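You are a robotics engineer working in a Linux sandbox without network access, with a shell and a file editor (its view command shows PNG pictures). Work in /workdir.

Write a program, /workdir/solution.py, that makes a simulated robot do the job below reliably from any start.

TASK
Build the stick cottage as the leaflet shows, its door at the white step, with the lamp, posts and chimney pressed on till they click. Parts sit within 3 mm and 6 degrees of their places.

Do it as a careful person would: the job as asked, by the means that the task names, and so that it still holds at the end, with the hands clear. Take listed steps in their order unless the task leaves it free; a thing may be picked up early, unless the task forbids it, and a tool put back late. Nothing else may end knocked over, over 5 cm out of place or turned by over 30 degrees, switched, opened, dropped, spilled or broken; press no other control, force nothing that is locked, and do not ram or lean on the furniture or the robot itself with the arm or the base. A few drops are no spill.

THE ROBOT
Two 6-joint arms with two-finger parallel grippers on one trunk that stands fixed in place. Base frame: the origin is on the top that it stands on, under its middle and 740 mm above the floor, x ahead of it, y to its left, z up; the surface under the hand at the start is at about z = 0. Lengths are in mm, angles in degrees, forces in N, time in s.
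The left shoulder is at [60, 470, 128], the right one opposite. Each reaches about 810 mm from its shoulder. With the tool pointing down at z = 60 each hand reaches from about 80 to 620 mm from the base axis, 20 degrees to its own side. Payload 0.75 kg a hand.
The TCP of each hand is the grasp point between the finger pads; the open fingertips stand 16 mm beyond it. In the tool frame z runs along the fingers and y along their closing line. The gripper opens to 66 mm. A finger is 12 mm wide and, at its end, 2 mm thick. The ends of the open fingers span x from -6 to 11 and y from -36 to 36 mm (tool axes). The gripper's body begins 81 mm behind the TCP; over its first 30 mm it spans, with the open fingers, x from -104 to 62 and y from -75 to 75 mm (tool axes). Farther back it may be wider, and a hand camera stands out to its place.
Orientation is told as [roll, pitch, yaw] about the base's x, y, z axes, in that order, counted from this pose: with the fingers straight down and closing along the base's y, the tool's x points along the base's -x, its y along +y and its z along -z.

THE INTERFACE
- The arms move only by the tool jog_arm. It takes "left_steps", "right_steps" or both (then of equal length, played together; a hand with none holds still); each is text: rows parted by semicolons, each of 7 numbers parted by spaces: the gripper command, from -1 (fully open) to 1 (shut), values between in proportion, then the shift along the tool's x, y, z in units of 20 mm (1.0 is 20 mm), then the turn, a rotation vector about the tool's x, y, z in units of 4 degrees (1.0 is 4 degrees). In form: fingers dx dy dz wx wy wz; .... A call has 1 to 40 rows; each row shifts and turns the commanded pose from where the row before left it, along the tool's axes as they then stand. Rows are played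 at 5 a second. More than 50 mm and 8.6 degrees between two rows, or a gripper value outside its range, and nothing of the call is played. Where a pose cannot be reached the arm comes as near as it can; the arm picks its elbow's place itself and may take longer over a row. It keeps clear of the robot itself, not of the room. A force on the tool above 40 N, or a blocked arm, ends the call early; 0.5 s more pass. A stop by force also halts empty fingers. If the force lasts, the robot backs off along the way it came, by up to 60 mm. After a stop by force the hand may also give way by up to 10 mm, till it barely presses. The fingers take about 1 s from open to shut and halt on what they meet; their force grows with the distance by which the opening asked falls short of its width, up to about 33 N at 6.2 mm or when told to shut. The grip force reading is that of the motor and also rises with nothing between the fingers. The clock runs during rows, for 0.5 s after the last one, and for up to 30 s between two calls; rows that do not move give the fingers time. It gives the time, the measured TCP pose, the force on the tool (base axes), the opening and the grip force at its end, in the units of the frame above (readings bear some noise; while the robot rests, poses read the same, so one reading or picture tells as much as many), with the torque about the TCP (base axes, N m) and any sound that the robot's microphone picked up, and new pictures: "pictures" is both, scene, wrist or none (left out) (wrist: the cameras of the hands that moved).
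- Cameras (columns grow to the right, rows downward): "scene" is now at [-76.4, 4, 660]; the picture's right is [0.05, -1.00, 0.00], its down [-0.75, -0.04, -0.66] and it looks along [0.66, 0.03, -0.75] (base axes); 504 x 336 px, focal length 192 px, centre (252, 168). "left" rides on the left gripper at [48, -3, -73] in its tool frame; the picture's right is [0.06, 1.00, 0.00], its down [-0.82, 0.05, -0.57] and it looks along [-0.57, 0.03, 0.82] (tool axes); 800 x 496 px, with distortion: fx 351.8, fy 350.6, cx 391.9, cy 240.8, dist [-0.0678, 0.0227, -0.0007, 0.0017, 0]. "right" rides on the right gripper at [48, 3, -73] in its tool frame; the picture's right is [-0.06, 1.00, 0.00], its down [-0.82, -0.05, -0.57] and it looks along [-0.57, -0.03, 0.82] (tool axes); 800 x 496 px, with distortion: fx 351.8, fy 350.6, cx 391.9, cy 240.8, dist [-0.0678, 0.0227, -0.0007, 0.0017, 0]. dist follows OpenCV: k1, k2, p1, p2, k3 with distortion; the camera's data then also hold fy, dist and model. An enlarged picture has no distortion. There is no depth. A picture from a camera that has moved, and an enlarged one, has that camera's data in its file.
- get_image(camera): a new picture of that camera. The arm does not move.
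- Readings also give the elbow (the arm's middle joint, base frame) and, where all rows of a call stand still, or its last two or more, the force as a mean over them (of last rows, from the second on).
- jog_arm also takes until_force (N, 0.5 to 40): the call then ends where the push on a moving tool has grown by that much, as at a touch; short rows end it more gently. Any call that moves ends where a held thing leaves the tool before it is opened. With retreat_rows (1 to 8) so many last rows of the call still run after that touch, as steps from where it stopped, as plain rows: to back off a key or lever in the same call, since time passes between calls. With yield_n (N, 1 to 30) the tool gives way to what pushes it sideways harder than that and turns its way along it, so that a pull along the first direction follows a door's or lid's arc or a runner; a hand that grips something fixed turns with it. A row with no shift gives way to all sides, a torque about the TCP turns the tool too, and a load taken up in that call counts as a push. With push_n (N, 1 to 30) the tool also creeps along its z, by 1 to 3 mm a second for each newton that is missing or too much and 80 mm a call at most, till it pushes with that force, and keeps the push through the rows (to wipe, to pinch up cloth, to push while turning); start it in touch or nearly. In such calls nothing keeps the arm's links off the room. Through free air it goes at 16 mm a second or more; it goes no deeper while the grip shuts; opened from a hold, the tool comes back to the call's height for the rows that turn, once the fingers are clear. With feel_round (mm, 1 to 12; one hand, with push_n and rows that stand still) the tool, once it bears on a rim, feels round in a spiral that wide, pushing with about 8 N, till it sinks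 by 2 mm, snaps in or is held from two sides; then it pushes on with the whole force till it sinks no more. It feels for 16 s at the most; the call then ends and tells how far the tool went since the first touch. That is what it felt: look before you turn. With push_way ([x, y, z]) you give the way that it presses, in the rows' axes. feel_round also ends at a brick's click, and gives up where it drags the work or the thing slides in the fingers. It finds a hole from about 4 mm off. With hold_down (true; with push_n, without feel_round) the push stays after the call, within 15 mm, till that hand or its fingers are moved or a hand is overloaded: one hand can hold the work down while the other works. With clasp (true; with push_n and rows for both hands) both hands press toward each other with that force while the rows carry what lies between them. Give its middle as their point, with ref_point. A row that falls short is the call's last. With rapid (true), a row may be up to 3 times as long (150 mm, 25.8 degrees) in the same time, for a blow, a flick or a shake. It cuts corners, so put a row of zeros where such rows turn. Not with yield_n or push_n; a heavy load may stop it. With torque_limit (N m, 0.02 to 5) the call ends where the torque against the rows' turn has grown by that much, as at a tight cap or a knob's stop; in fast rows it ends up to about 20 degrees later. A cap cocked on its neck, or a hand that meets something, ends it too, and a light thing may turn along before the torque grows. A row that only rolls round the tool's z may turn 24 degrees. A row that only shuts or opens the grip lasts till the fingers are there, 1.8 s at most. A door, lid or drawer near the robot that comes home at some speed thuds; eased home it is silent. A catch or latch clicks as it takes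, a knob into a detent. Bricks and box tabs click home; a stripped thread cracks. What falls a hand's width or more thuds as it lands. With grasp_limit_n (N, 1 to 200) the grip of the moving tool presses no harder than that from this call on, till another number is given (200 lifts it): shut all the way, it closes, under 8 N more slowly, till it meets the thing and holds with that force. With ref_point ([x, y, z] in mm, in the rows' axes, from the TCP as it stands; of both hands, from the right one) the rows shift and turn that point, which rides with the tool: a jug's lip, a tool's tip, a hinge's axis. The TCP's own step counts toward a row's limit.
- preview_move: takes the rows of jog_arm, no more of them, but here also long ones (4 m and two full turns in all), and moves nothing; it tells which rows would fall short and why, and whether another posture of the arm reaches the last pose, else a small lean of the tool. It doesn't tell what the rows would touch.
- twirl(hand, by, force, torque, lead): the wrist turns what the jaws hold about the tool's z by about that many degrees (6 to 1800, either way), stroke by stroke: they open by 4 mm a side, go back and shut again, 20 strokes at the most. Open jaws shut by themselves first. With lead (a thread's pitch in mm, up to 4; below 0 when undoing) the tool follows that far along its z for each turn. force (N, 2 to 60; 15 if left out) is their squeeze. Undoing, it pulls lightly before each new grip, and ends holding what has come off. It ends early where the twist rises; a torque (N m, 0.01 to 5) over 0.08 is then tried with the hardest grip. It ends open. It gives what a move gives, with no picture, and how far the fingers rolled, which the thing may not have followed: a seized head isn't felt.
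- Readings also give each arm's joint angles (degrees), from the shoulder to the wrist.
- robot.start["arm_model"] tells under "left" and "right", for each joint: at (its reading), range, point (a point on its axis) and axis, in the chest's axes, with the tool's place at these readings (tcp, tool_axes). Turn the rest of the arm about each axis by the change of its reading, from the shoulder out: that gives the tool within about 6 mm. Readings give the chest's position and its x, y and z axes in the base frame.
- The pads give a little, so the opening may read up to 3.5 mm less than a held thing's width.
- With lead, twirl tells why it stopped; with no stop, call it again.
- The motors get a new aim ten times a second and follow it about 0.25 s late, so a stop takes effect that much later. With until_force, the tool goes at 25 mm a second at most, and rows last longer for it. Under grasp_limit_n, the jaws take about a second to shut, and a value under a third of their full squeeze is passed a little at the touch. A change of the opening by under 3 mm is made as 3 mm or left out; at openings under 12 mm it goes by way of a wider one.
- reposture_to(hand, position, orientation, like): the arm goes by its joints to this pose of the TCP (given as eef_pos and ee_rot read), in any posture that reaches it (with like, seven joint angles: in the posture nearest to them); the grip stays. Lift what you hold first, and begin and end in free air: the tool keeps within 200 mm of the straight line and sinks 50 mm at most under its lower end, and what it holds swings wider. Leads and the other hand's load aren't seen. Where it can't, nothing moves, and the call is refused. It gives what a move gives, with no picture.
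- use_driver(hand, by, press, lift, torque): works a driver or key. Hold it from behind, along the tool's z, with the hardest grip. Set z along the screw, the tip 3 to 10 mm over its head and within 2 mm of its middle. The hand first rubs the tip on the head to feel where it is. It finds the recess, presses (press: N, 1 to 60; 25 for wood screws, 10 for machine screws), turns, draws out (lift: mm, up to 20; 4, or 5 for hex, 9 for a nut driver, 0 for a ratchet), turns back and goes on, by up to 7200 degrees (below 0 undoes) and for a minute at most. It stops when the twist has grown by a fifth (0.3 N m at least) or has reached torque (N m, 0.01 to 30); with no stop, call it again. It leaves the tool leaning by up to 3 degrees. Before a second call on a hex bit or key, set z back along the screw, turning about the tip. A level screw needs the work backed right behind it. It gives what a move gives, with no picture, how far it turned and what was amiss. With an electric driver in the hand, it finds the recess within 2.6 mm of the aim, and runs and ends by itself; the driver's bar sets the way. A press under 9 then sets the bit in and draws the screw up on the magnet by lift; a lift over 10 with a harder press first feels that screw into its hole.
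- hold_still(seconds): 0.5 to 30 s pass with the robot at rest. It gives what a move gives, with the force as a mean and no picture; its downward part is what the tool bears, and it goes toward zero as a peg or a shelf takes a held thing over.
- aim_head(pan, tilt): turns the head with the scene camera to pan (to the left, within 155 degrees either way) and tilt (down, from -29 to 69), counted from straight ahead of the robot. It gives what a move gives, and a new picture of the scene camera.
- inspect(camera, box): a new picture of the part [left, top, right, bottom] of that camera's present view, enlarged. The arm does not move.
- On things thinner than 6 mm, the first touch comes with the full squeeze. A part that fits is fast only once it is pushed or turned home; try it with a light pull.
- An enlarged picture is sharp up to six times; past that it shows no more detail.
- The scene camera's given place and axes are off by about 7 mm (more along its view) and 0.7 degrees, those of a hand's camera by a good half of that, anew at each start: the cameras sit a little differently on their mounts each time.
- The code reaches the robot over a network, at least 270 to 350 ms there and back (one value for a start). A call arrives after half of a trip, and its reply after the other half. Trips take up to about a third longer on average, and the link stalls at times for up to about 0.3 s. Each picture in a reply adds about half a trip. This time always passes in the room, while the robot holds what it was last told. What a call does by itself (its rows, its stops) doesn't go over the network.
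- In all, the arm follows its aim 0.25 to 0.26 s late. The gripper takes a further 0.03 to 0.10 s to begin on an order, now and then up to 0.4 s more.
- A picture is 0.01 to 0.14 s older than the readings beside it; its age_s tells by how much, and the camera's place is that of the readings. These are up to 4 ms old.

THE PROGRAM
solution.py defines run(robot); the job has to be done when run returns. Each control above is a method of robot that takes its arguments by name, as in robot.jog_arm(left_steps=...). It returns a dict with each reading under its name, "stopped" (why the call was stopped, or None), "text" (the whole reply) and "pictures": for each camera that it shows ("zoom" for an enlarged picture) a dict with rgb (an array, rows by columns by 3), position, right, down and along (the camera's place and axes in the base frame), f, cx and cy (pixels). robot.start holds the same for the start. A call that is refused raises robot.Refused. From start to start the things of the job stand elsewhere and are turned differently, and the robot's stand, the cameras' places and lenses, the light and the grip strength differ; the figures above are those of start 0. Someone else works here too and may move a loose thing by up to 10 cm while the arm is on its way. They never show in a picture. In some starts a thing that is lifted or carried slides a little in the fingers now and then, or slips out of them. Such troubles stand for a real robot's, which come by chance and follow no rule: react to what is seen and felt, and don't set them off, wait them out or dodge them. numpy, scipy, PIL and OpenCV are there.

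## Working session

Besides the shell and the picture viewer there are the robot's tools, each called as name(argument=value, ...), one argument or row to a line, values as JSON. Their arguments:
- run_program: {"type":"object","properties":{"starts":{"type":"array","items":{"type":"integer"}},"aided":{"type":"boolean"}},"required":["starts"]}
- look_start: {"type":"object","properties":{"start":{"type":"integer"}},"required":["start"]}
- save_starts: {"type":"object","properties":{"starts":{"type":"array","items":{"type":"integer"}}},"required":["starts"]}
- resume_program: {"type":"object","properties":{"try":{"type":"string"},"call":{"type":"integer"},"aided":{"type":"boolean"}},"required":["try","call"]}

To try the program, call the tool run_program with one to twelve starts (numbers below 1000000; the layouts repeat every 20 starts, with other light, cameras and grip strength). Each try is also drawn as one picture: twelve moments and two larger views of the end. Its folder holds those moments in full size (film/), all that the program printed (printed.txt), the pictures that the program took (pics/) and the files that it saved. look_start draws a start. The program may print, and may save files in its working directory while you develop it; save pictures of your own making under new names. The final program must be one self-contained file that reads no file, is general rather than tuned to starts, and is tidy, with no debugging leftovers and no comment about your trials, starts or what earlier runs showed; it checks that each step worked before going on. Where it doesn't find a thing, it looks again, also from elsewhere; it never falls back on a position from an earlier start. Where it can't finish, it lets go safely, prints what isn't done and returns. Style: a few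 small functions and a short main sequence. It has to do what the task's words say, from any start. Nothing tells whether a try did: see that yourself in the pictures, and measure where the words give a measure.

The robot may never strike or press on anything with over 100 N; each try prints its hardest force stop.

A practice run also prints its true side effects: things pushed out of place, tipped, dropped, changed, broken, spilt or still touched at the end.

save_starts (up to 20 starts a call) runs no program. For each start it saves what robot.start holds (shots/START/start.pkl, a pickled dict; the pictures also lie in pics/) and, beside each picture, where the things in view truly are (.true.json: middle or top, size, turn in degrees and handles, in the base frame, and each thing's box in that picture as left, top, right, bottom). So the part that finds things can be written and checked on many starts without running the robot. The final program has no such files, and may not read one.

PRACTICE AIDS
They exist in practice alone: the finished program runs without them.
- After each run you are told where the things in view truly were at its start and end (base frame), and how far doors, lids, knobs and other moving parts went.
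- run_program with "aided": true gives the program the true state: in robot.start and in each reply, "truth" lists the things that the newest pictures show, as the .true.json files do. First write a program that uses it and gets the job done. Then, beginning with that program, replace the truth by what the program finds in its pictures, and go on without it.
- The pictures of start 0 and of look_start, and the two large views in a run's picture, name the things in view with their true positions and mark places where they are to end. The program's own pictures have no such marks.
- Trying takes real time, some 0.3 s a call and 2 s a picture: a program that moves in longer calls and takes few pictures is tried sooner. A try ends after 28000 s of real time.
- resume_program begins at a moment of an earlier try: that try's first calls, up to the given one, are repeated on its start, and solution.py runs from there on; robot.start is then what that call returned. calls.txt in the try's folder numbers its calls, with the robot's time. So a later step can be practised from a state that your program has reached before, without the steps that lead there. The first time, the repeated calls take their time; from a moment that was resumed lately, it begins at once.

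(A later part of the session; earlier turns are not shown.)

View /tmp/v/sheet.png

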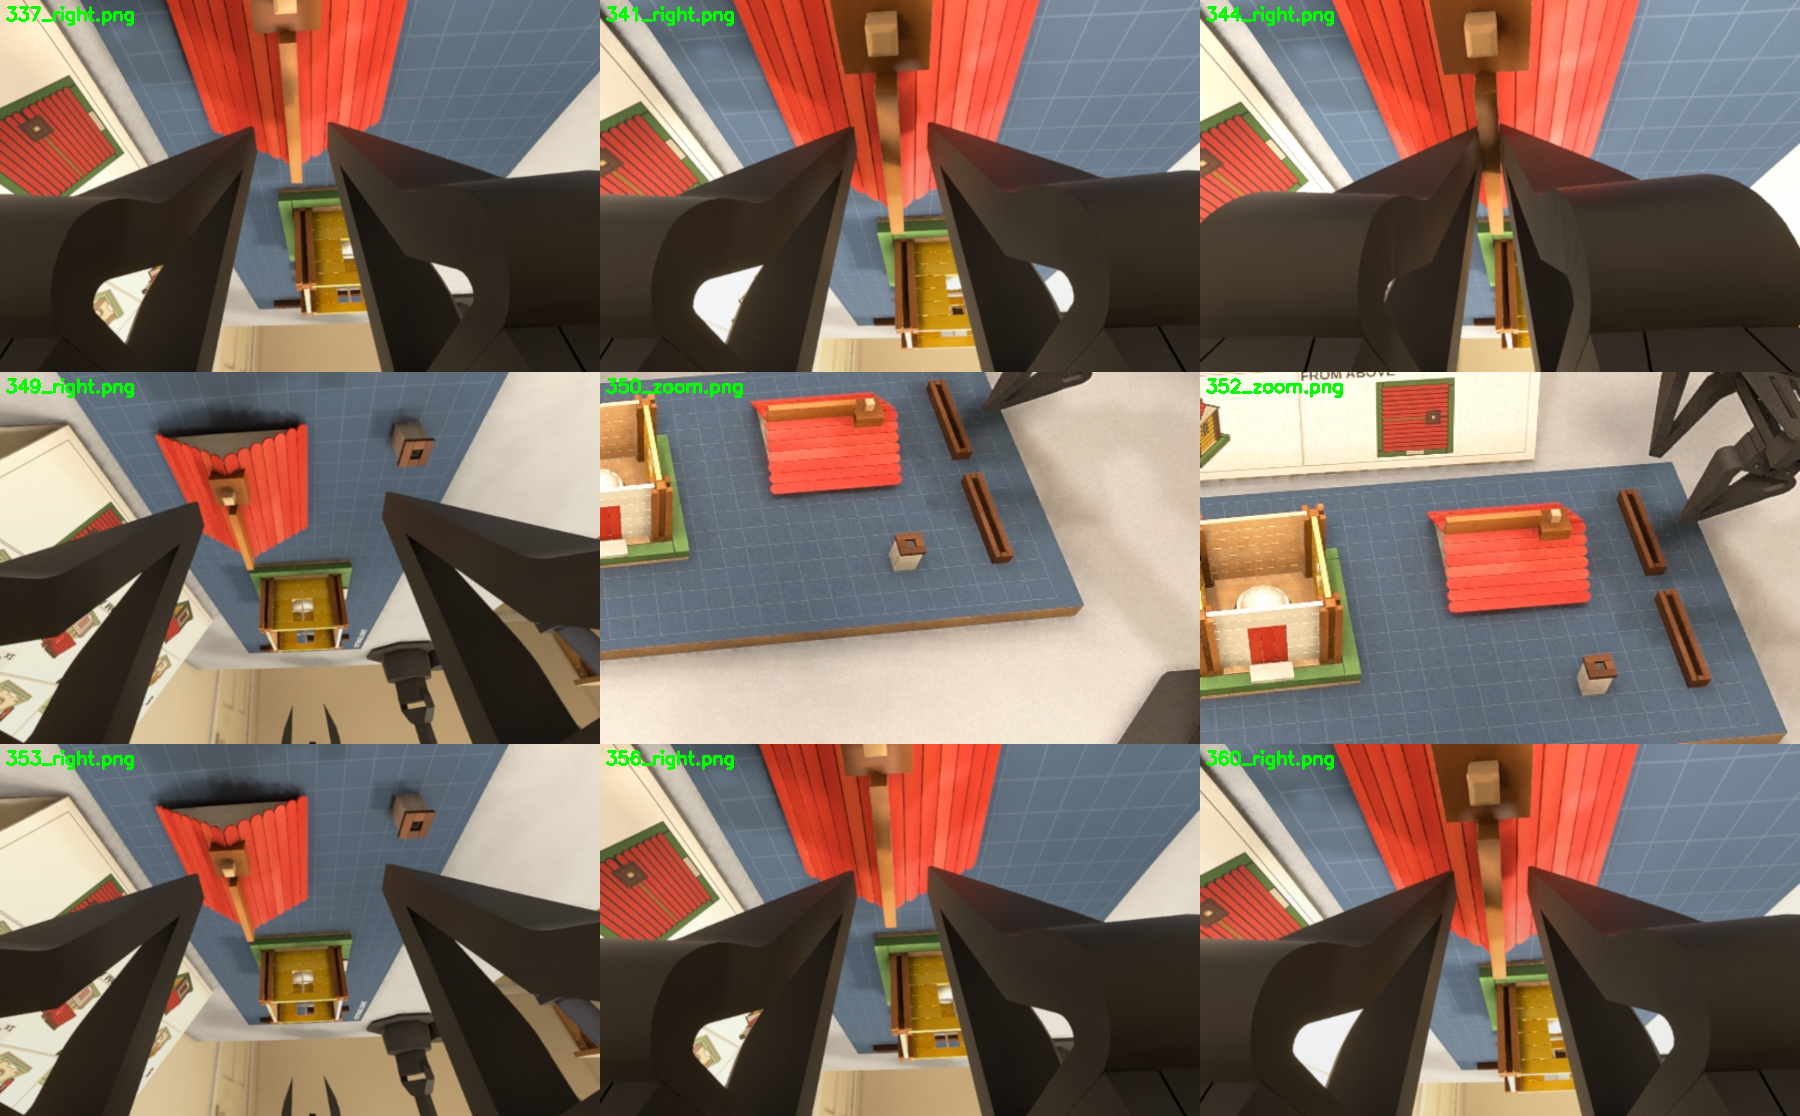

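run_program(
  starts=[7012,7013,7014,7015,7016,7017,7018,7019,218340,329455,430563,541674],
)

```text
start 7012: the program ran to its end; ended at 822 s after 400 calls; force stops 0; side effects: none; picture: runs/074_start7012/film.png
truly, at the start (base frame, mm): cottage plot middle [367.0, 64.0, 29.0], turned -89.0 degrees; plain wall middle [422.0, 371.0, 54.0], turned 1.0 degrees; window wall middle [306.0, 308.0, 54.0], turned 1.0 degrees; window wall middle [437.0, -249.0, 54.0], turned 1.0 degrees; door wall middle [320.0, -252.0, 54.0], turned 1.0 degrees; cottage roof middle [417.0, -129.0, 50.0], turned -89.0 degrees; battery puck lamp middle [281.0, -88.0, 32.0], turned -89.0 degrees; grooved post middle [319.0, 188.0, 59.0], turned -89.0 degrees; grooved post middle [409.0, 191.0, 59.0], turned -89.0 degrees; grooved post middle [318.0, 243.0, 59.0], turned -89.0 degrees; grooved post middle [408.0, 246.0, 59.0], turned -89.0 degrees; chimney stack middle [283.0, -173.0, 34.0], turned -89.0 degrees; blue craft board middle [367.0, 64.0, 16.0], turned -89.0 degrees; stick cottage leaflet middle [646.0, 58.0, 133.0], turned -89.0 degrees
truly, at the end (base frame, mm): cottage plot middle [361.0, 63.0, 29.0], turned -89.0 degrees; plain wall middle [406.0, 64.0, 68.0], turned -89.0 degrees; window wall middle [360.0, 109.0, 68.0], turned 1.0 degrees; window wall middle [362.0, 19.0, 68.0], turned 1.0 degrees; door wall middle [316.0, 63.0, 68.0], turned 91.0 degrees; cottage roof middle [362.0, 63.0, 125.0], turned -89.0 degrees; battery puck lamp middle [361.0, 63.0, 46.0], turned -88.0 degrees; grooved post middle [317.0, 17.0, 63.0], turned -88.0 degrees; grooved post middle [407.0, 19.0, 63.0], turned -88.0 degrees; grooved post middle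 [315.0, 107.0, 63.0], turned -88.0 degrees; grooved post middle [405.0, 109.0, 63.0], turned -89.0 degrees; chimney stack middle [362.0, 32.0, 160.0], turned -89.0 degrees; blue craft board middle [367.0, 65.0, 16.0], turned -89.0 degrees; stick cottage leaflet middle [646.0, 58.0, 133.0], turned -89.0 degrees

start 7013: the program ran to its end; ended at 684 s after 354 calls; force stops 0; side effects: none; picture: runs/074_start7013/film.png
truly, at the start (base frame, mm): cottage plot middle [364.0, 80.0, 29.0], turned -90.0 degrees; plain wall middle [426.0, 385.0, 54.0], turned 0.0 degrees; window wall middle [309.0, 325.0, 54.0], turned 0.0 degrees; window wall middle [426.0, -235.0, 54.0], turned 0.0 degrees; door wall middle [309.0, -235.0, 54.0], turned 0.0 degrees; cottage roof middle [409.0, -115.0, 50.0], turned -90.0 degrees; battery puck lamp middle [274.0, -70.0, 32.0], turned -90.0 degrees; grooved post middle [319.0, 205.0, 59.0], turned -90.0 degrees; grooved post middle [409.0, 205.0, 59.0], turned -90.0 degrees; grooved post middle [319.0, 260.0, 59.0], turned -90.0 degrees; grooved post middle [409.0, 260.0, 59.0], turned -90.0 degrees; chimney stack middle [274.0, -155.0, 34.0], turned -90.0 degrees; blue craft board middle [364.0, 80.0, 16.0], turned -90.0 degrees; stick cottage leaflet middle [647.0, 178.0, 133.0], turned -89.0 degrees
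truly, at the end (base frame, mm): cottage plot middle [365.0, 84.0, 29.0], turned -91.0 degrees; plain wall middle [410.0, 84.0, 68.0], turned 89.0 degrees; window wall middle [365.0, 129.0, 68.0], turned 0.0 degrees; window wall middle [365.0, 39.0, 68.0], turned -1.0 degrees; door wall middle [320.0, 84.0, 68.0], turned 89.0 degrees; cottage roof middle [364.0, 84.0, 125.0], turned -90.0 degrees; battery puck lamp middle [365.0, 84.0, 46.0], turned -90.0 degrees; grooved post middle [319.0, 39.0, 63.0], turned -90.0 degrees; grooved post middle [409.0, 38.0, 63.0], turned -91.0 degrees; grooved post middle [320.0, 129.0, 63.0], turned -90.0 degrees; grooved post middle [410.0, 128.0, 63.0], turned -91.0 degrees; chimney stack middle [364.0, 53.0, 160.0], turned -91.0 degrees; blue craft board middle [364.0, 80.0, 16.0], turned -90.0 degrees; stick cottage leaflet middle [647.0, 178.0, 133.0], turned -89.0 degrees

start 7014: the program ran to its end; ended at 810 s after 394 calls; force stops 0; side effects: none; picture: runs/074_start7014/film.png
truly, at the start (base frame, mm): cottage plot middle [314.0, 30.0, 29.0], turned -90.0 degrees; plain wall middle [376.0, 335.0, 54.0], turned 0.0 degrees; window wall middle [259.0, 275.0, 54.0], turned 0.0 degrees; window wall middle [376.0, -285.0, 54.0], turned 0.0 degrees; door wall middle [259.0, -285.0, 54.0], turned 0.0 degrees; cottage roof middle [359.0, -165.0, 50.0], turned -90.0 degrees; battery puck lamp middle [224.0, -120.0, 32.0], turned -90.0 degrees; grooved post middle [269.0, 155.0, 59.0], turned -90.0 degrees; grooved post middle [359.0, 155.0, 59.0], turned -90.0 degrees; grooved post middle [269.0, 210.0, 59.0], turned -90.0 degrees; grooved post middle [359.0, 210.0, 59.0], turned -90.0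 degrees; chimney stack middle [224.0, -205.0, 34.0], turned -90.0 degrees; blue craft board middle [314.0, 30.0, 16.0], turned -90.0 degrees; stick cottage leaflet middle [599.0, 37.0, 133.0], turned -90.0 degrees
truly, at the end (base frame, mm): cottage plot middle [305.0, 38.0, 29.0], turned -90.0 degrees; plain wall middle [350.0, 38.0, 68.0], turned 90.0 degrees; window wall middle [305.0, 83.0, 68.0], turned 0.0 degrees; window wall middle [305.0, -7.0, 68.0], turned 0.0 degrees; door wall middle [260.0, 38.0, 68.0], turned 90.0 degrees; cottage roof middle [305.0, 37.0, 125.0], turned -91.0 degrees; battery puck lamp middle [305.0, 38.0, 46.0], turned -91.0 degrees; grooved post middle [260.0, -7.0, 63.0], turned -89.0 degrees; grooved post middle [350.0, -7.0, 63.0], turned -90.0 degrees; grooved post middle [260.0, 83.0, 63.0], turned -89.0 degrees; grooved post middle [350.0, 83.0, 63.0], turned -92.0 degrees; chimney stack middle [304.0, 6.0, 160.0], turned -90.0 degrees; blue craft board middle [314.0, 30.0, 16.0], turned -90.0 degrees; stick cottage leaflet middle [599.0, 37.0, 133.0], turned -90.0 degrees

start 7015: the program ran to its end; ended at 699 s after 355 calls; force stops 0; side effects: none; picture: runs/074_start7015/film.png
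truly, at the start (base frame, mm): cottage plot middle [214.0, -20.0, 29.0], turned -90.0 degrees; plain wall middle [276.0, 285.0, 54.0], turned 0.0 degrees; window wall middle [159.0, 225.0, 54.0], turned 0.0 degrees; window wall middle [276.0, -335.0, 54.0], turned 0.0 degrees; door wall middle [159.0, -335.0, 54.0], turned 0.0 degrees; cottage roof middle [259.0, -215.0, 50.0], turned -90.0 degrees; battery puck lamp middle [124.0, -170.0, 32.0], turned -90.0 degrees; grooved post middle [169.0, 105.0, 59.0], turned -90.0 degrees; grooved post middle [259.0, 105.0, 59.0], turned -90.0 degrees; grooved post middle [169.0, 160.0, 59.0], turned -90.0 degrees; grooved post middle [259.0, 160.0, 59.0], turned -90.0 degrees; chimney stack middle [124.0, -255.0, 34.0], turned -90.0 degrees; stick cottage leaflet middle [490.0, -65.0, 133.0], turned -92.0 degrees; blue craft board middle [214.0, -20.0, 16.0], turned -90.0 degrees
truly, at the end (base frame, mm): cottage plot middle [213.0, -13.0, 29.0], turned -89.0 degrees; plain wall middle [258.0, -12.0, 68.0], turned -89.0 degrees; window wall middle [212.0, 32.0, 68.0], turned 1.0 degrees; window wall middle [214.0, -58.0, 68.0], turned 1.0 degrees; door wall middle [168.0, -14.0, 68.0], turned 92.0 degrees; cottage roof middle [213.0, -14.0, 125.0], turned -89.0 degrees; battery puck lamp middle [213.0, -13.0, 46.0], turned -89.0 degrees; grooved post middle [169.0, -59.0, 63.0], turned -88.0 degrees; grooved post middle [259.0, -57.0, 63.0], turned -87.0 degrees; grooved post middle [167.0, 31.0, 63.0], turned -87.0 degrees; grooved post middle [257.0, 33.0, 63.0], turned -89.0 degrees; chimney stack middle [214.0, -45.0, 160.0], turned -88.0 degrees; blue craft board middle [214.0, -20.0, 16.0], turned -90.0 degrees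; stick cottage leaflet middle [490.0, -65.0, 133.0], turned -92.0 degrees

start 7016: the program ran to its end; ended at 829 s after 404 calls; force stops 0; side effects: none; picture: runs/074_start7016/film.png
truly, at the start (base frame, mm): cottage plot middle [314.0, 30.0, 29.0], turned -90.0 degrees; plain wall middle [376.0, 335.0, 54.0], turned 0.0 degrees; window wall middle [259.0, 275.0, 54.0], turned 0.0 degrees; window wall middle [376.0, -285.0, 54.0], turned 0.0 degrees; door wall middle [259.0, -285.0, 54.0], turned 0.0 degrees; cottage roof middle [359.0, -165.0, 50.0], turned -90.0 degrees; battery puck lamp middle [224.0, -120.0, 32.0], turned -90.0 degrees; grooved post middle [269.0, 155.0, 59.0], turned -90.0 degrees; grooved post middle [359.0, 155.0, 59.0], turned -90.0 degrees; grooved post middle [269.0, 210.0, 59.0], turned -90.0 degrees; grooved post middle [359.0, 210.0, 59.0], turned -90.0 degrees; chimney stack middle [224.0, -205.0, 34.0], turned -90.0 degrees; blue craft board middle [314.0, 30.0, 16.0], turned -90.0 degrees; stick cottage leaflet middle [585.0, 10.0, 133.0], turned -90.0 degrees
truly, at the end (base frame, mm): cottage plot middle [311.0, 37.0, 29.0], turned -89.0 degrees; plain wall middle [356.0, 38.0, 68.0], turned 91.0 degrees; window wall middle [310.0, 83.0, 68.0], turned 1.0 degrees; window wall middle [311.0, -8.0, 68.0], turned 1.0 degrees; door wall middle [266.0, 36.0, 68.0], turned 91.0 degrees; cottage roof middle [311.0, 38.0, 125.0], turned -89.0 degrees; battery puck lamp middle [311.0, 37.0, 46.0], turned -89.0 degrees; grooved post middle [267.0, -8.0, 63.0], turned -88.0 degrees; grooved post middle [357.0, -7.0, 63.0], turned -91.0 degrees; grooved post middle [265.0, 82.0, 63.0], turned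 -89.0 degrees; grooved post middle [355.0, 83.0, 63.0], turned -90.0 degrees; chimney stack middle [312.0, 7.0, 160.0], turned -89.0 degrees; blue craft board middle [314.0, 30.0, 16.0], turned -90.0 degrees; stick cottage leaflet middle [585.0, 10.0, 133.0], turned -90.0 degrees
Setback with the chimney: it is not where it was. Looking again.

start 7017: the program ran to its end; ended at 823 s after 397 calls; force stops 0; side effects: none; picture: runs/074_start7017/film.png
truly, at the start (base frame, mm): cottage plot middle [314.0, 30.0, 29.0], turned -90.0 degrees; plain wall middle [376.0, 335.0, 54.0], turned 0.0 degrees; window wall middle [259.0, 275.0, 54.0], turned 0.0 degrees; window wall middle [376.0, -285.0, 54.0], turned 0.0 degrees; door wall middle [259.0, -285.0, 54.0], turned 0.0 degrees; cottage roof middle [359.0, -165.0, 50.0], turned -90.0 degrees; battery puck lamp middle [224.0, -120.0, 32.0], turned -90.0 degrees; grooved post middle [269.0, 155.0, 59.0], turned -90.0 degrees; grooved post middle [359.0, 155.0, 59.0], turned -90.0 degrees; grooved post middle [269.0, 210.0, 59.0], turned -90.0 degrees; grooved post middle [359.0, 210.0, 59.0], turned -90.0 degrees; chimney stack middle [224.0, -205.0, 34.0], turned -90.0 degrees; blue craft board middle [314.0, 30.0, 16.0], turned -90.0 degrees; stick cottage leaflet middle [590.0, 9.0, 133.0], turned -87.0 degrees
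truly, at the end (base frame, mm): cottage plot middle [308.0, 35.0, 29.0], turned -91.0 degrees; plain wall middle [354.0, 34.0, 68.0], turned 89.0 degrees; window wall middle [309.0, 80.0, 68.0], turned -1.0 degrees; window wall middle [308.0, -10.0, 68.0], turned -1.0 degrees; door wall middle [263.0, 36.0, 68.0], turned 89.0 degrees; cottage roof middle [308.0, 36.0, 125.0], turned -91.0 degrees; battery puck lamp middle [308.0, 35.0, 46.0], turned -91.0 degrees; grooved post middle [263.0, -9.0, 63.0], turned -89.0 degrees; grooved post middle [353.0, -10.0, 63.0], turned -90.0 degrees; grooved post middle [264.0, 81.0, 63.0], turned -90.0 degrees; grooved post middle [354.0, 80.0, 63.0], turned -92.0 degrees; chimney stack middle [308.0, 5.0, 160.0], turned -91.0 degrees; blue craft board middle [314.0, 30.0, 16.0], turned -90.0 degrees; stick cottage leaflet middle [590.0, 9.0, 133.0], turned -87.0 degrees

start 7018: the program ran to its end; ended at 756 s after 376 calls; force stops 0; side effects: none; picture: runs/074_start7018/film.png
truly, at the start (base frame, mm): cottage plot middle [364.0, -20.0, 29.0], turned -90.0 degrees; plain wall middle [426.0, 285.0, 54.0], turned 0.0 degrees; window wall middle [309.0, 225.0, 54.0], turned 0.0 degrees; window wall middle [426.0, -335.0, 54.0], turned 0.0 degrees; door wall middle [309.0, -335.0, 54.0], turned 0.0 degrees; cottage roof middle [409.0, -215.0, 50.0], turned -90.0 degrees; battery puck lamp middle [274.0, -170.0, 32.0], turned -90.0 degrees; grooved post middle [319.0, 105.0, 59.0], turned -90.0 degrees; grooved post middle [409.0, 105.0, 59.0], turned -90.0 degrees; grooved post middle [319.0, 160.0, 59.0], turned -90.0 degrees; grooved post middle [409.0, 160.0, 59.0], turned -90.0 degrees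; chimney stack middle [274.0, -255.0, 34.0], turned -90.0 degrees; blue craft board middle [364.0, -20.0, 16.0], turned -90.0 degrees; stick cottage leaflet middle [630.0, -35.0, 133.0], turned -89.0 degrees
truly, at the end (base frame, mm): cottage plot middle [368.0, -16.0, 29.0], turned -90.0 degrees; plain wall middle [413.0, -15.0, 68.0], turned -90.0 degrees; window wall middle [368.0, 29.0, 68.0], turned 0.0 degrees; window wall middle [367.0, -61.0, 68.0], turned 0.0 degrees; door wall middle [323.0, -16.0, 68.0], turned 90.0 degrees; cottage roof middle [368.0, -17.0, 125.0], turned -90.0 degrees; battery puck lamp middle [368.0, -16.0, 46.0], turned -90.0 degrees; grooved post middle [323.0, -61.0, 63.0], turned -89.0 degrees; grooved post middle [413.0, -61.0, 63.0], turned -90.0 degrees; grooved post middle [323.0, 29.0, 63.0], turned -90.0 degrees; grooved post middle [413.0, 29.0, 63.0], turned -90.0 degrees; chimney stack middle [369.0, -48.0, 160.0], turned -90.0 degrees; blue craft board middle [364.0, -20.0, 16.0], turned -90.0 degrees; stick cottage leaflet middle [630.0, -35.0, 133.0], turned -89.0 degrees

start 7019: the program ran to its end; ended at 943 s after 471 calls; force stops 0; side effects: none; picture: runs/074_start7019/film.png
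truly, at the start (base frame, mm): cottage plot middle [216.0, 39.0, 29.0], turned -89.0 degrees; plain wall middle [275.0, 345.0, 54.0], turned 1.0 degrees; window wall middle [158.0, 283.0, 54.0], turned 1.0 degrees; window wall middle [281.0, -275.0, 54.0], turned 1.0 degrees; door wall middle [164.0, -277.0, 54.0], turned 1.0 degrees; cottage roof middle [263.0, -156.0, 50.0], turned -89.0 degrees; battery puck lamp middle [127.0, -112.0, 32.0], turned -89.0 degrees; grooved post middle [169.0, 163.0, 59.0], turned -89.0 degrees; grooved post middle [259.0, 164.0, 59.0], turned -89.0 degrees; grooved post middle [169.0, 218.0, 59.0], turned -89.0 degrees; grooved post middle [259.0, 219.0, 59.0], turned -89.0 degrees; chimney stack middle [128.0, -197.0, 34.0], turned -89.0 degrees; stick cottage leaflet middle [495.0, 14.0, 133.0], turned -88.0 degrees; blue craft board middle [216.0, 39.0, 16.0], turned -89.0 degrees
truly, at the end (base frame, mm): cottage plot middle [212.0, 44.0, 29.0], turned -88.0 degrees; plain wall middle [257.0, 45.0, 68.0], turned -88.0 degrees; window wall middle [211.0, 89.0, 68.0], turned 2.0 degrees; window wall middle [213.0, -1.0, 68.0], turned 2.0 degrees; door wall middle [167.0, 42.0, 68.0], turned 92.0 degrees; cottage roof middle [212.0, 43.0, 125.0], turned -88.0 degrees; battery puck lamp middle [212.0, 44.0, 46.0], turned -88.0 degrees; grooved post middle [169.0, -3.0, 63.0], turned -87.0 degrees; grooved post middle [259.0, 1.0, 63.0], turned -88.0 degrees; grooved post middle [165.0, 87.0, 63.0], turned -86.0 degrees; grooved post middle [255.0, 91.0, 63.0], turned -88.0 degrees; chimney stack middle [214.0, 12.0, 160.0], turned -88.0 degrees; blue craft board middle [216.0, 39.0, 16.0], turned -89.0 degrees; stick cottage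 leaflet middle [495.0, 14.0, 133.0], turned -88.0 degrees

start 218340: the program ran to its end; ended at 716 s after 364 calls; force stops 0; side effects: none; picture: runs/074_start218340/film.png
truly, at the start (base frame, mm): cottage plot middle [367.0, -6.0, 29.0], turned -89.0 degrees; plain wall middle [422.0, 300.0, 54.0], turned 1.0 degrees; window wall middle [306.0, 237.0, 54.0], turned 1.0 degrees; window wall middle [435.0, -320.0, 54.0], turned 1.0 degrees; door wall middle [318.0, -322.0, 54.0], turned 1.0 degrees; cottage roof middle [416.0, -200.0, 50.0], turned -89.0 degrees; battery puck lamp middle [280.0, -158.0, 32.0], turned -89.0 degrees; grooved post middle [319.0, 118.0, 59.0], turned -89.0 degrees; grooved post middle [409.0, 120.0, 59.0], turned -89.0 degrees; grooved post middle [318.0, 173.0, 59.0], turned -89.0 degrees; grooved post middle [408.0, 175.0, 59.0], turned -89.0 degrees; chimney stack middle [282.0, -243.0, 34.0], turned -89.0 degrees; blue craft board middle [367.0, -6.0, 16.0], turned -89.0 degrees; stick cottage leaflet middle [647.0, -46.0, 133.0], turned -90.0 degrees
truly, at the end (base frame, mm): cottage plot middle [366.0, -5.0, 29.0], turned -89.0 degrees; plain wall middle [411.0, -3.0, 68.0], turned -89.0 degrees; window wall middle [365.0, 41.0, 68.0], turned 1.0 degrees; window wall middle [367.0, -49.0, 68.0], turned 1.0 degrees; door wall middle [321.0, -5.0, 68.0], turned 91.0 degrees; cottage roof middle [367.0, -4.0, 125.0], turned -89.0 degrees; battery puck lamp middle [366.0, -5.0, 46.0], turned -89.0 degrees; grooved post middle [322.0, -50.0, 63.0], turned -88.0 degrees; grooved post middle [412.0, -49.0, 63.0], turned -89.0 degrees; grooved post middle [320.0, 40.0, 63.0], turned -88.0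 degrees; grooved post middle [410.0, 41.0, 63.0], turned -89.0 degrees; chimney stack middle [367.0, -35.0, 160.0], turned -89.0 degrees; blue craft board middle [367.0, -6.0, 16.0], turned -89.0 degrees; stick cottage leaflet middle [647.0, -46.0, 133.0], turned -90.0 degrees

start 329455: the program ran to its end; ended at 772 s after 374 calls; force stops 0; side effects: none; picture: runs/074_start329455/film.png
truly, at the start (base frame, mm): cottage plot middle [214.0, -20.0, 29.0], turned -90.0 degrees; plain wall middle [276.0, 285.0, 54.0], turned 0.0 degrees; window wall middle [159.0, 225.0, 54.0], turned 0.0 degrees; window wall middle [276.0, -335.0, 54.0], turned 0.0 degrees; door wall middle [159.0, -335.0, 54.0], turned 0.0 degrees; cottage roof middle [259.0, -215.0, 50.0], turned -90.0 degrees; battery puck lamp middle [124.0, -170.0, 32.0], turned -90.0 degrees; grooved post middle [169.0, 105.0, 59.0], turned -90.0 degrees; grooved post middle [259.0, 105.0, 59.0], turned -90.0 degrees; grooved post middle [169.0, 160.0, 59.0], turned -90.0 degrees; grooved post middle [259.0, 160.0, 59.0], turned -90.0 degrees; chimney stack middle [124.0, -255.0, 34.0], turned -90.0 degrees; stick cottage leaflet middle [490.0, -65.0, 133.0], turned -92.0 degrees; blue craft board middle [214.0, -20.0, 16.0], turned -90.0 degrees
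truly, at the end (base frame, mm): cottage plot middle [213.0, -11.0, 29.0], turned -89.0 degrees; plain wall middle [258.0, -11.0, 68.0], turned -89.0 degrees; window wall middle [212.0, 33.0, 68.0], turned 1.0 degrees; window wall middle [213.0, -57.0, 68.0], turned 1.0 degrees; door wall middle [168.0, -12.0, 68.0], turned 91.0 degrees; cottage roof middle [212.0, -12.0, 125.0], turned -90.0 degrees; battery puck lamp middle [213.0, -11.0, 46.0], turned -89.0 degrees; grooved post middle [168.0, -57.0, 63.0], turned -89.0 degrees; grooved post middle [258.0, -56.0, 63.0], turned -89.0 degrees; grooved post middle [167.0, 33.0, 63.0], turned -88.0 degrees; grooved post middle [257.0, 34.0, 63.0], turned -90.0 degrees; chimney stack middle [213.0, -43.0, 160.0], turned -89.0 degrees; blue craft board middle [214.0, -20.0, 16.0], turned -90.0 degrees; stick cottage leaflet middle [490.0, -65.0, 133.0], turned -92.0 degrees

start 430563: the program ran to its end; ended at 716 s after 358 calls; force stops 0; side effects: none; picture: runs/074_start430563/film.png
truly, at the start (base frame, mm): cottage plot middle [364.0, -70.0, 29.0], turned -90.0 degrees; plain wall middle [426.0, 235.0, 54.0], turned 0.0 degrees; window wall middle [309.0, 175.0, 54.0], turned 0.0 degrees; window wall middle [426.0, -385.0, 54.0], turned 0.0 degrees; door wall middle [309.0, -385.0, 54.0], turned 0.0 degrees; cottage roof middle [409.0, -265.0, 50.0], turned -90.0 degrees; battery puck lamp middle [274.0, -220.0, 32.0], turned -90.0 degrees; grooved post middle [319.0, 55.0, 59.0], turned -90.0 degrees; grooved post middle [409.0, 55.0, 59.0], turned -90.0 degrees; grooved post middle [319.0, 110.0, 59.0], turned -90.0 degrees; grooved post middle [409.0, 110.0, 59.0], turned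 -90.0 degrees; chimney stack middle [274.0, -305.0, 34.0], turned -90.0 degrees; blue craft board middle [364.0, -70.0, 16.0], turned -90.0 degrees; stick cottage leaflet middle [643.0, -96.0, 133.0], turned -88.0 degrees
truly, at the end (base frame, mm): cottage plot middle [364.0, -69.0, 29.0], turned -90.0 degrees; plain wall middle [409.0, -69.0, 68.0], turned -90.0 degrees; window wall middle [364.0, -24.0, 68.0], turned 0.0 degrees; window wall middle [364.0, -114.0, 68.0], turned -1.0 degrees; door wall middle [319.0, -69.0, 68.0], turned 89.0 degrees; cottage roof middle [364.0, -68.0, 125.0], turned -90.0 degrees; battery puck lamp middle [364.0, -69.0, 46.0], turned -91.0 degrees; grooved post middle [319.0, -114.0, 63.0], turned -90.0 degrees; grooved post middle [409.0, -114.0, 63.0], turned -91.0 degrees; grooved post middle [319.0, -24.0, 63.0], turned -90.0 degrees; grooved post middle [409.0, -24.0, 63.0], turned -90.0 degrees; chimney stack middle [363.0, -99.0, 160.0], turned -90.0 degrees; blue craft board middle [364.0, -70.0, 16.0], turned -90.0 degrees; stick cottage leaflet middle [643.0, -96.0, 133.0], turned -88.0 degrees

start 541674: the program ran to its end; ended at 840 s after 398 calls; force stops 0; side effects: none; picture: runs/074_start541674/film.png
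truly, at the start (base frame, mm): cottage plot middle [314.0, 30.0, 29.0], turned -90.0 degrees; plain wall middle [376.0, 335.0, 54.0], turned 0.0 degrees; window wall middle [259.0, 275.0, 54.0], turned 0.0 degrees; window wall middle [376.0, -285.0, 54.0], turned 0.0 degrees; door wall middle [259.0, -285.0, 54.0], turned 0.0 degrees; cottage roof middle [359.0, -165.0, 50.0], turned -90.0 degrees; battery puck lamp middle [224.0, -120.0, 32.0], turned -90.0 degrees; grooved post middle [269.0, 155.0, 59.0], turned -90.0 degrees; grooved post middle [359.0, 155.0, 59.0], turned -90.0 degrees; grooved post middle [269.0, 210.0, 59.0], turned -90.0 degrees; grooved post middle [359.0, 210.0, 59.0], turned -90.0 degrees; chimney stack middle [224.0, -205.0, 34.0], turned -90.0 degrees; blue craft board middle [314.0, 30.0, 16.0], turned -90.0 degrees; stick cottage leaflet middle [599.0, 37.0, 133.0], turned -90.0 degrees
truly, at the end (base frame, mm): cottage plot middle [312.0, 29.0, 29.0], turned -90.0 degrees; plain wall middle [357.0, 29.0, 68.0], turned 90.0 degrees; window wall middle [312.0, 75.0, 68.0], turned 0.0 degrees; window wall middle [313.0, -16.0, 68.0], turned 0.0 degrees; door wall middle [267.0, 29.0, 68.0], turned 90.0 degrees; cottage roof middle [313.0, 31.0, 125.0], turned -90.0 degrees; battery puck lamp middle [312.0, 29.0, 46.0], turned -89.0 degrees; grooved post middle [267.0, -16.0, 63.0], turned -90.0 degrees; grooved post middle [357.0, -15.0, 63.0], turned -89.0 degrees; grooved post middle [267.0, 74.0, 63.0], turned -89.0 degrees; grooved post middle [357.0, 75.0, 63.0], turned -91.0 degrees; chimney stack middle [313.0, 0.0, 160.0], turned -89.0 degrees; blue craft board middle [314.0, 30.0, 16.0], turned -90.0 degrees; stick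 cottage leaflet middle [599.0, 37.0, 133.0], turned -90.0 degrees
Setback with the lamp: it is not where it was. Looking again.
```

```bash
cd /workdir && cat runs/073_*/printed.txt runs/074_*/printed.txt | sort | uniq -c; cat > /tmp/v/look4.py <<'E'
import json,glob,cv2,numpy as np
# for each setback run: the first scene zoom taken by the search, beside the start picture
rows=[]
for d in ('073_start7007','074_start7016','074_start541674'):
    calls=[l.split() for l in open(f'/workdir/runs/{d}/calls.txt')]
    names=[c[-1] for c in calls]
    hit=next(i for i in range(12,len(names)-2) if names[i-1:i+2]==['get_image','inspect','get_image'])
    zooms=sorted(glob.glob(f'/workdir/runs/{d}/pics/*_zoom.png'))
    k=names[:hit+1].count('inspect')-1
    a=cv2.imread(zooms[0]); b=cv2.imread(zooms[k]); c=cv2.imread(sorted(glob.glob(f'/workdir/runs/{d}/film/*'))[0])
    row=[cv2.resize(i,(540,360)) for i in (c,b)]
    cv2.putText(row[1],f'{d} t={calls[hit][1]}',(5,20),0,0.6,(0,255,0),2); rows.append(np.hstack(row))
cv2.imwrite('/tmp/v/sheet.png',np.vstack(rows))
E
./py /tmp/v/look4.py; awk '{printf "%s", ($4=="jog_arm"?"j":($4=="inspect"?"i":"G"))} END{print ""}' runs/074_start7019/calls.txt | fold -w 160
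```

```text
      1 Setback with the chimney: it is not where it was. Looking again.
      1 Setback with the lamp: it is not where it was. Looking again.
      1 Setback with the roof: it is not where it was. Looking again.
      1 Setback with the roof: the right arm was stopped on its way. Looking again.
GGjjGjjGijjGjjjGjGjjGiijjGiijGiijjjjGiijjGjjGjjjjGjGjjGiijjjjjGiijjjGiijjjjGiijjGjjjGjGjjGiijjjjGiijjjGiijjjjGiijjGjjGjGjjGiijjGiijGiijjjjGiijjGjjjGjGjjGiijGiij
GiijjjjGiijjGjjGjGjjGiijjjjGiijGiijGiijjjGiijjGjjGjGjjGiijjjGiijGiijjjGiijjGjjGjjjGjGjjGiijGiijGiijjjGiijjGjjGjGjjGiijjjGiijjjjGiijGiijjjGiijjGjjjGjGjjGiijjjGii
jGiijjGiijjGjjGjGjjGiijjGiijjGiijGiijjjGiijjjGiijGiijjjGiijjGiijjjjGiijjGjjGjGjjGjjGiijjjjjjjjjGiijjjjjjGiijjjjjjjGiijjjjjjjjjGjGiijjjjjGiijGiijjGiijjG
```

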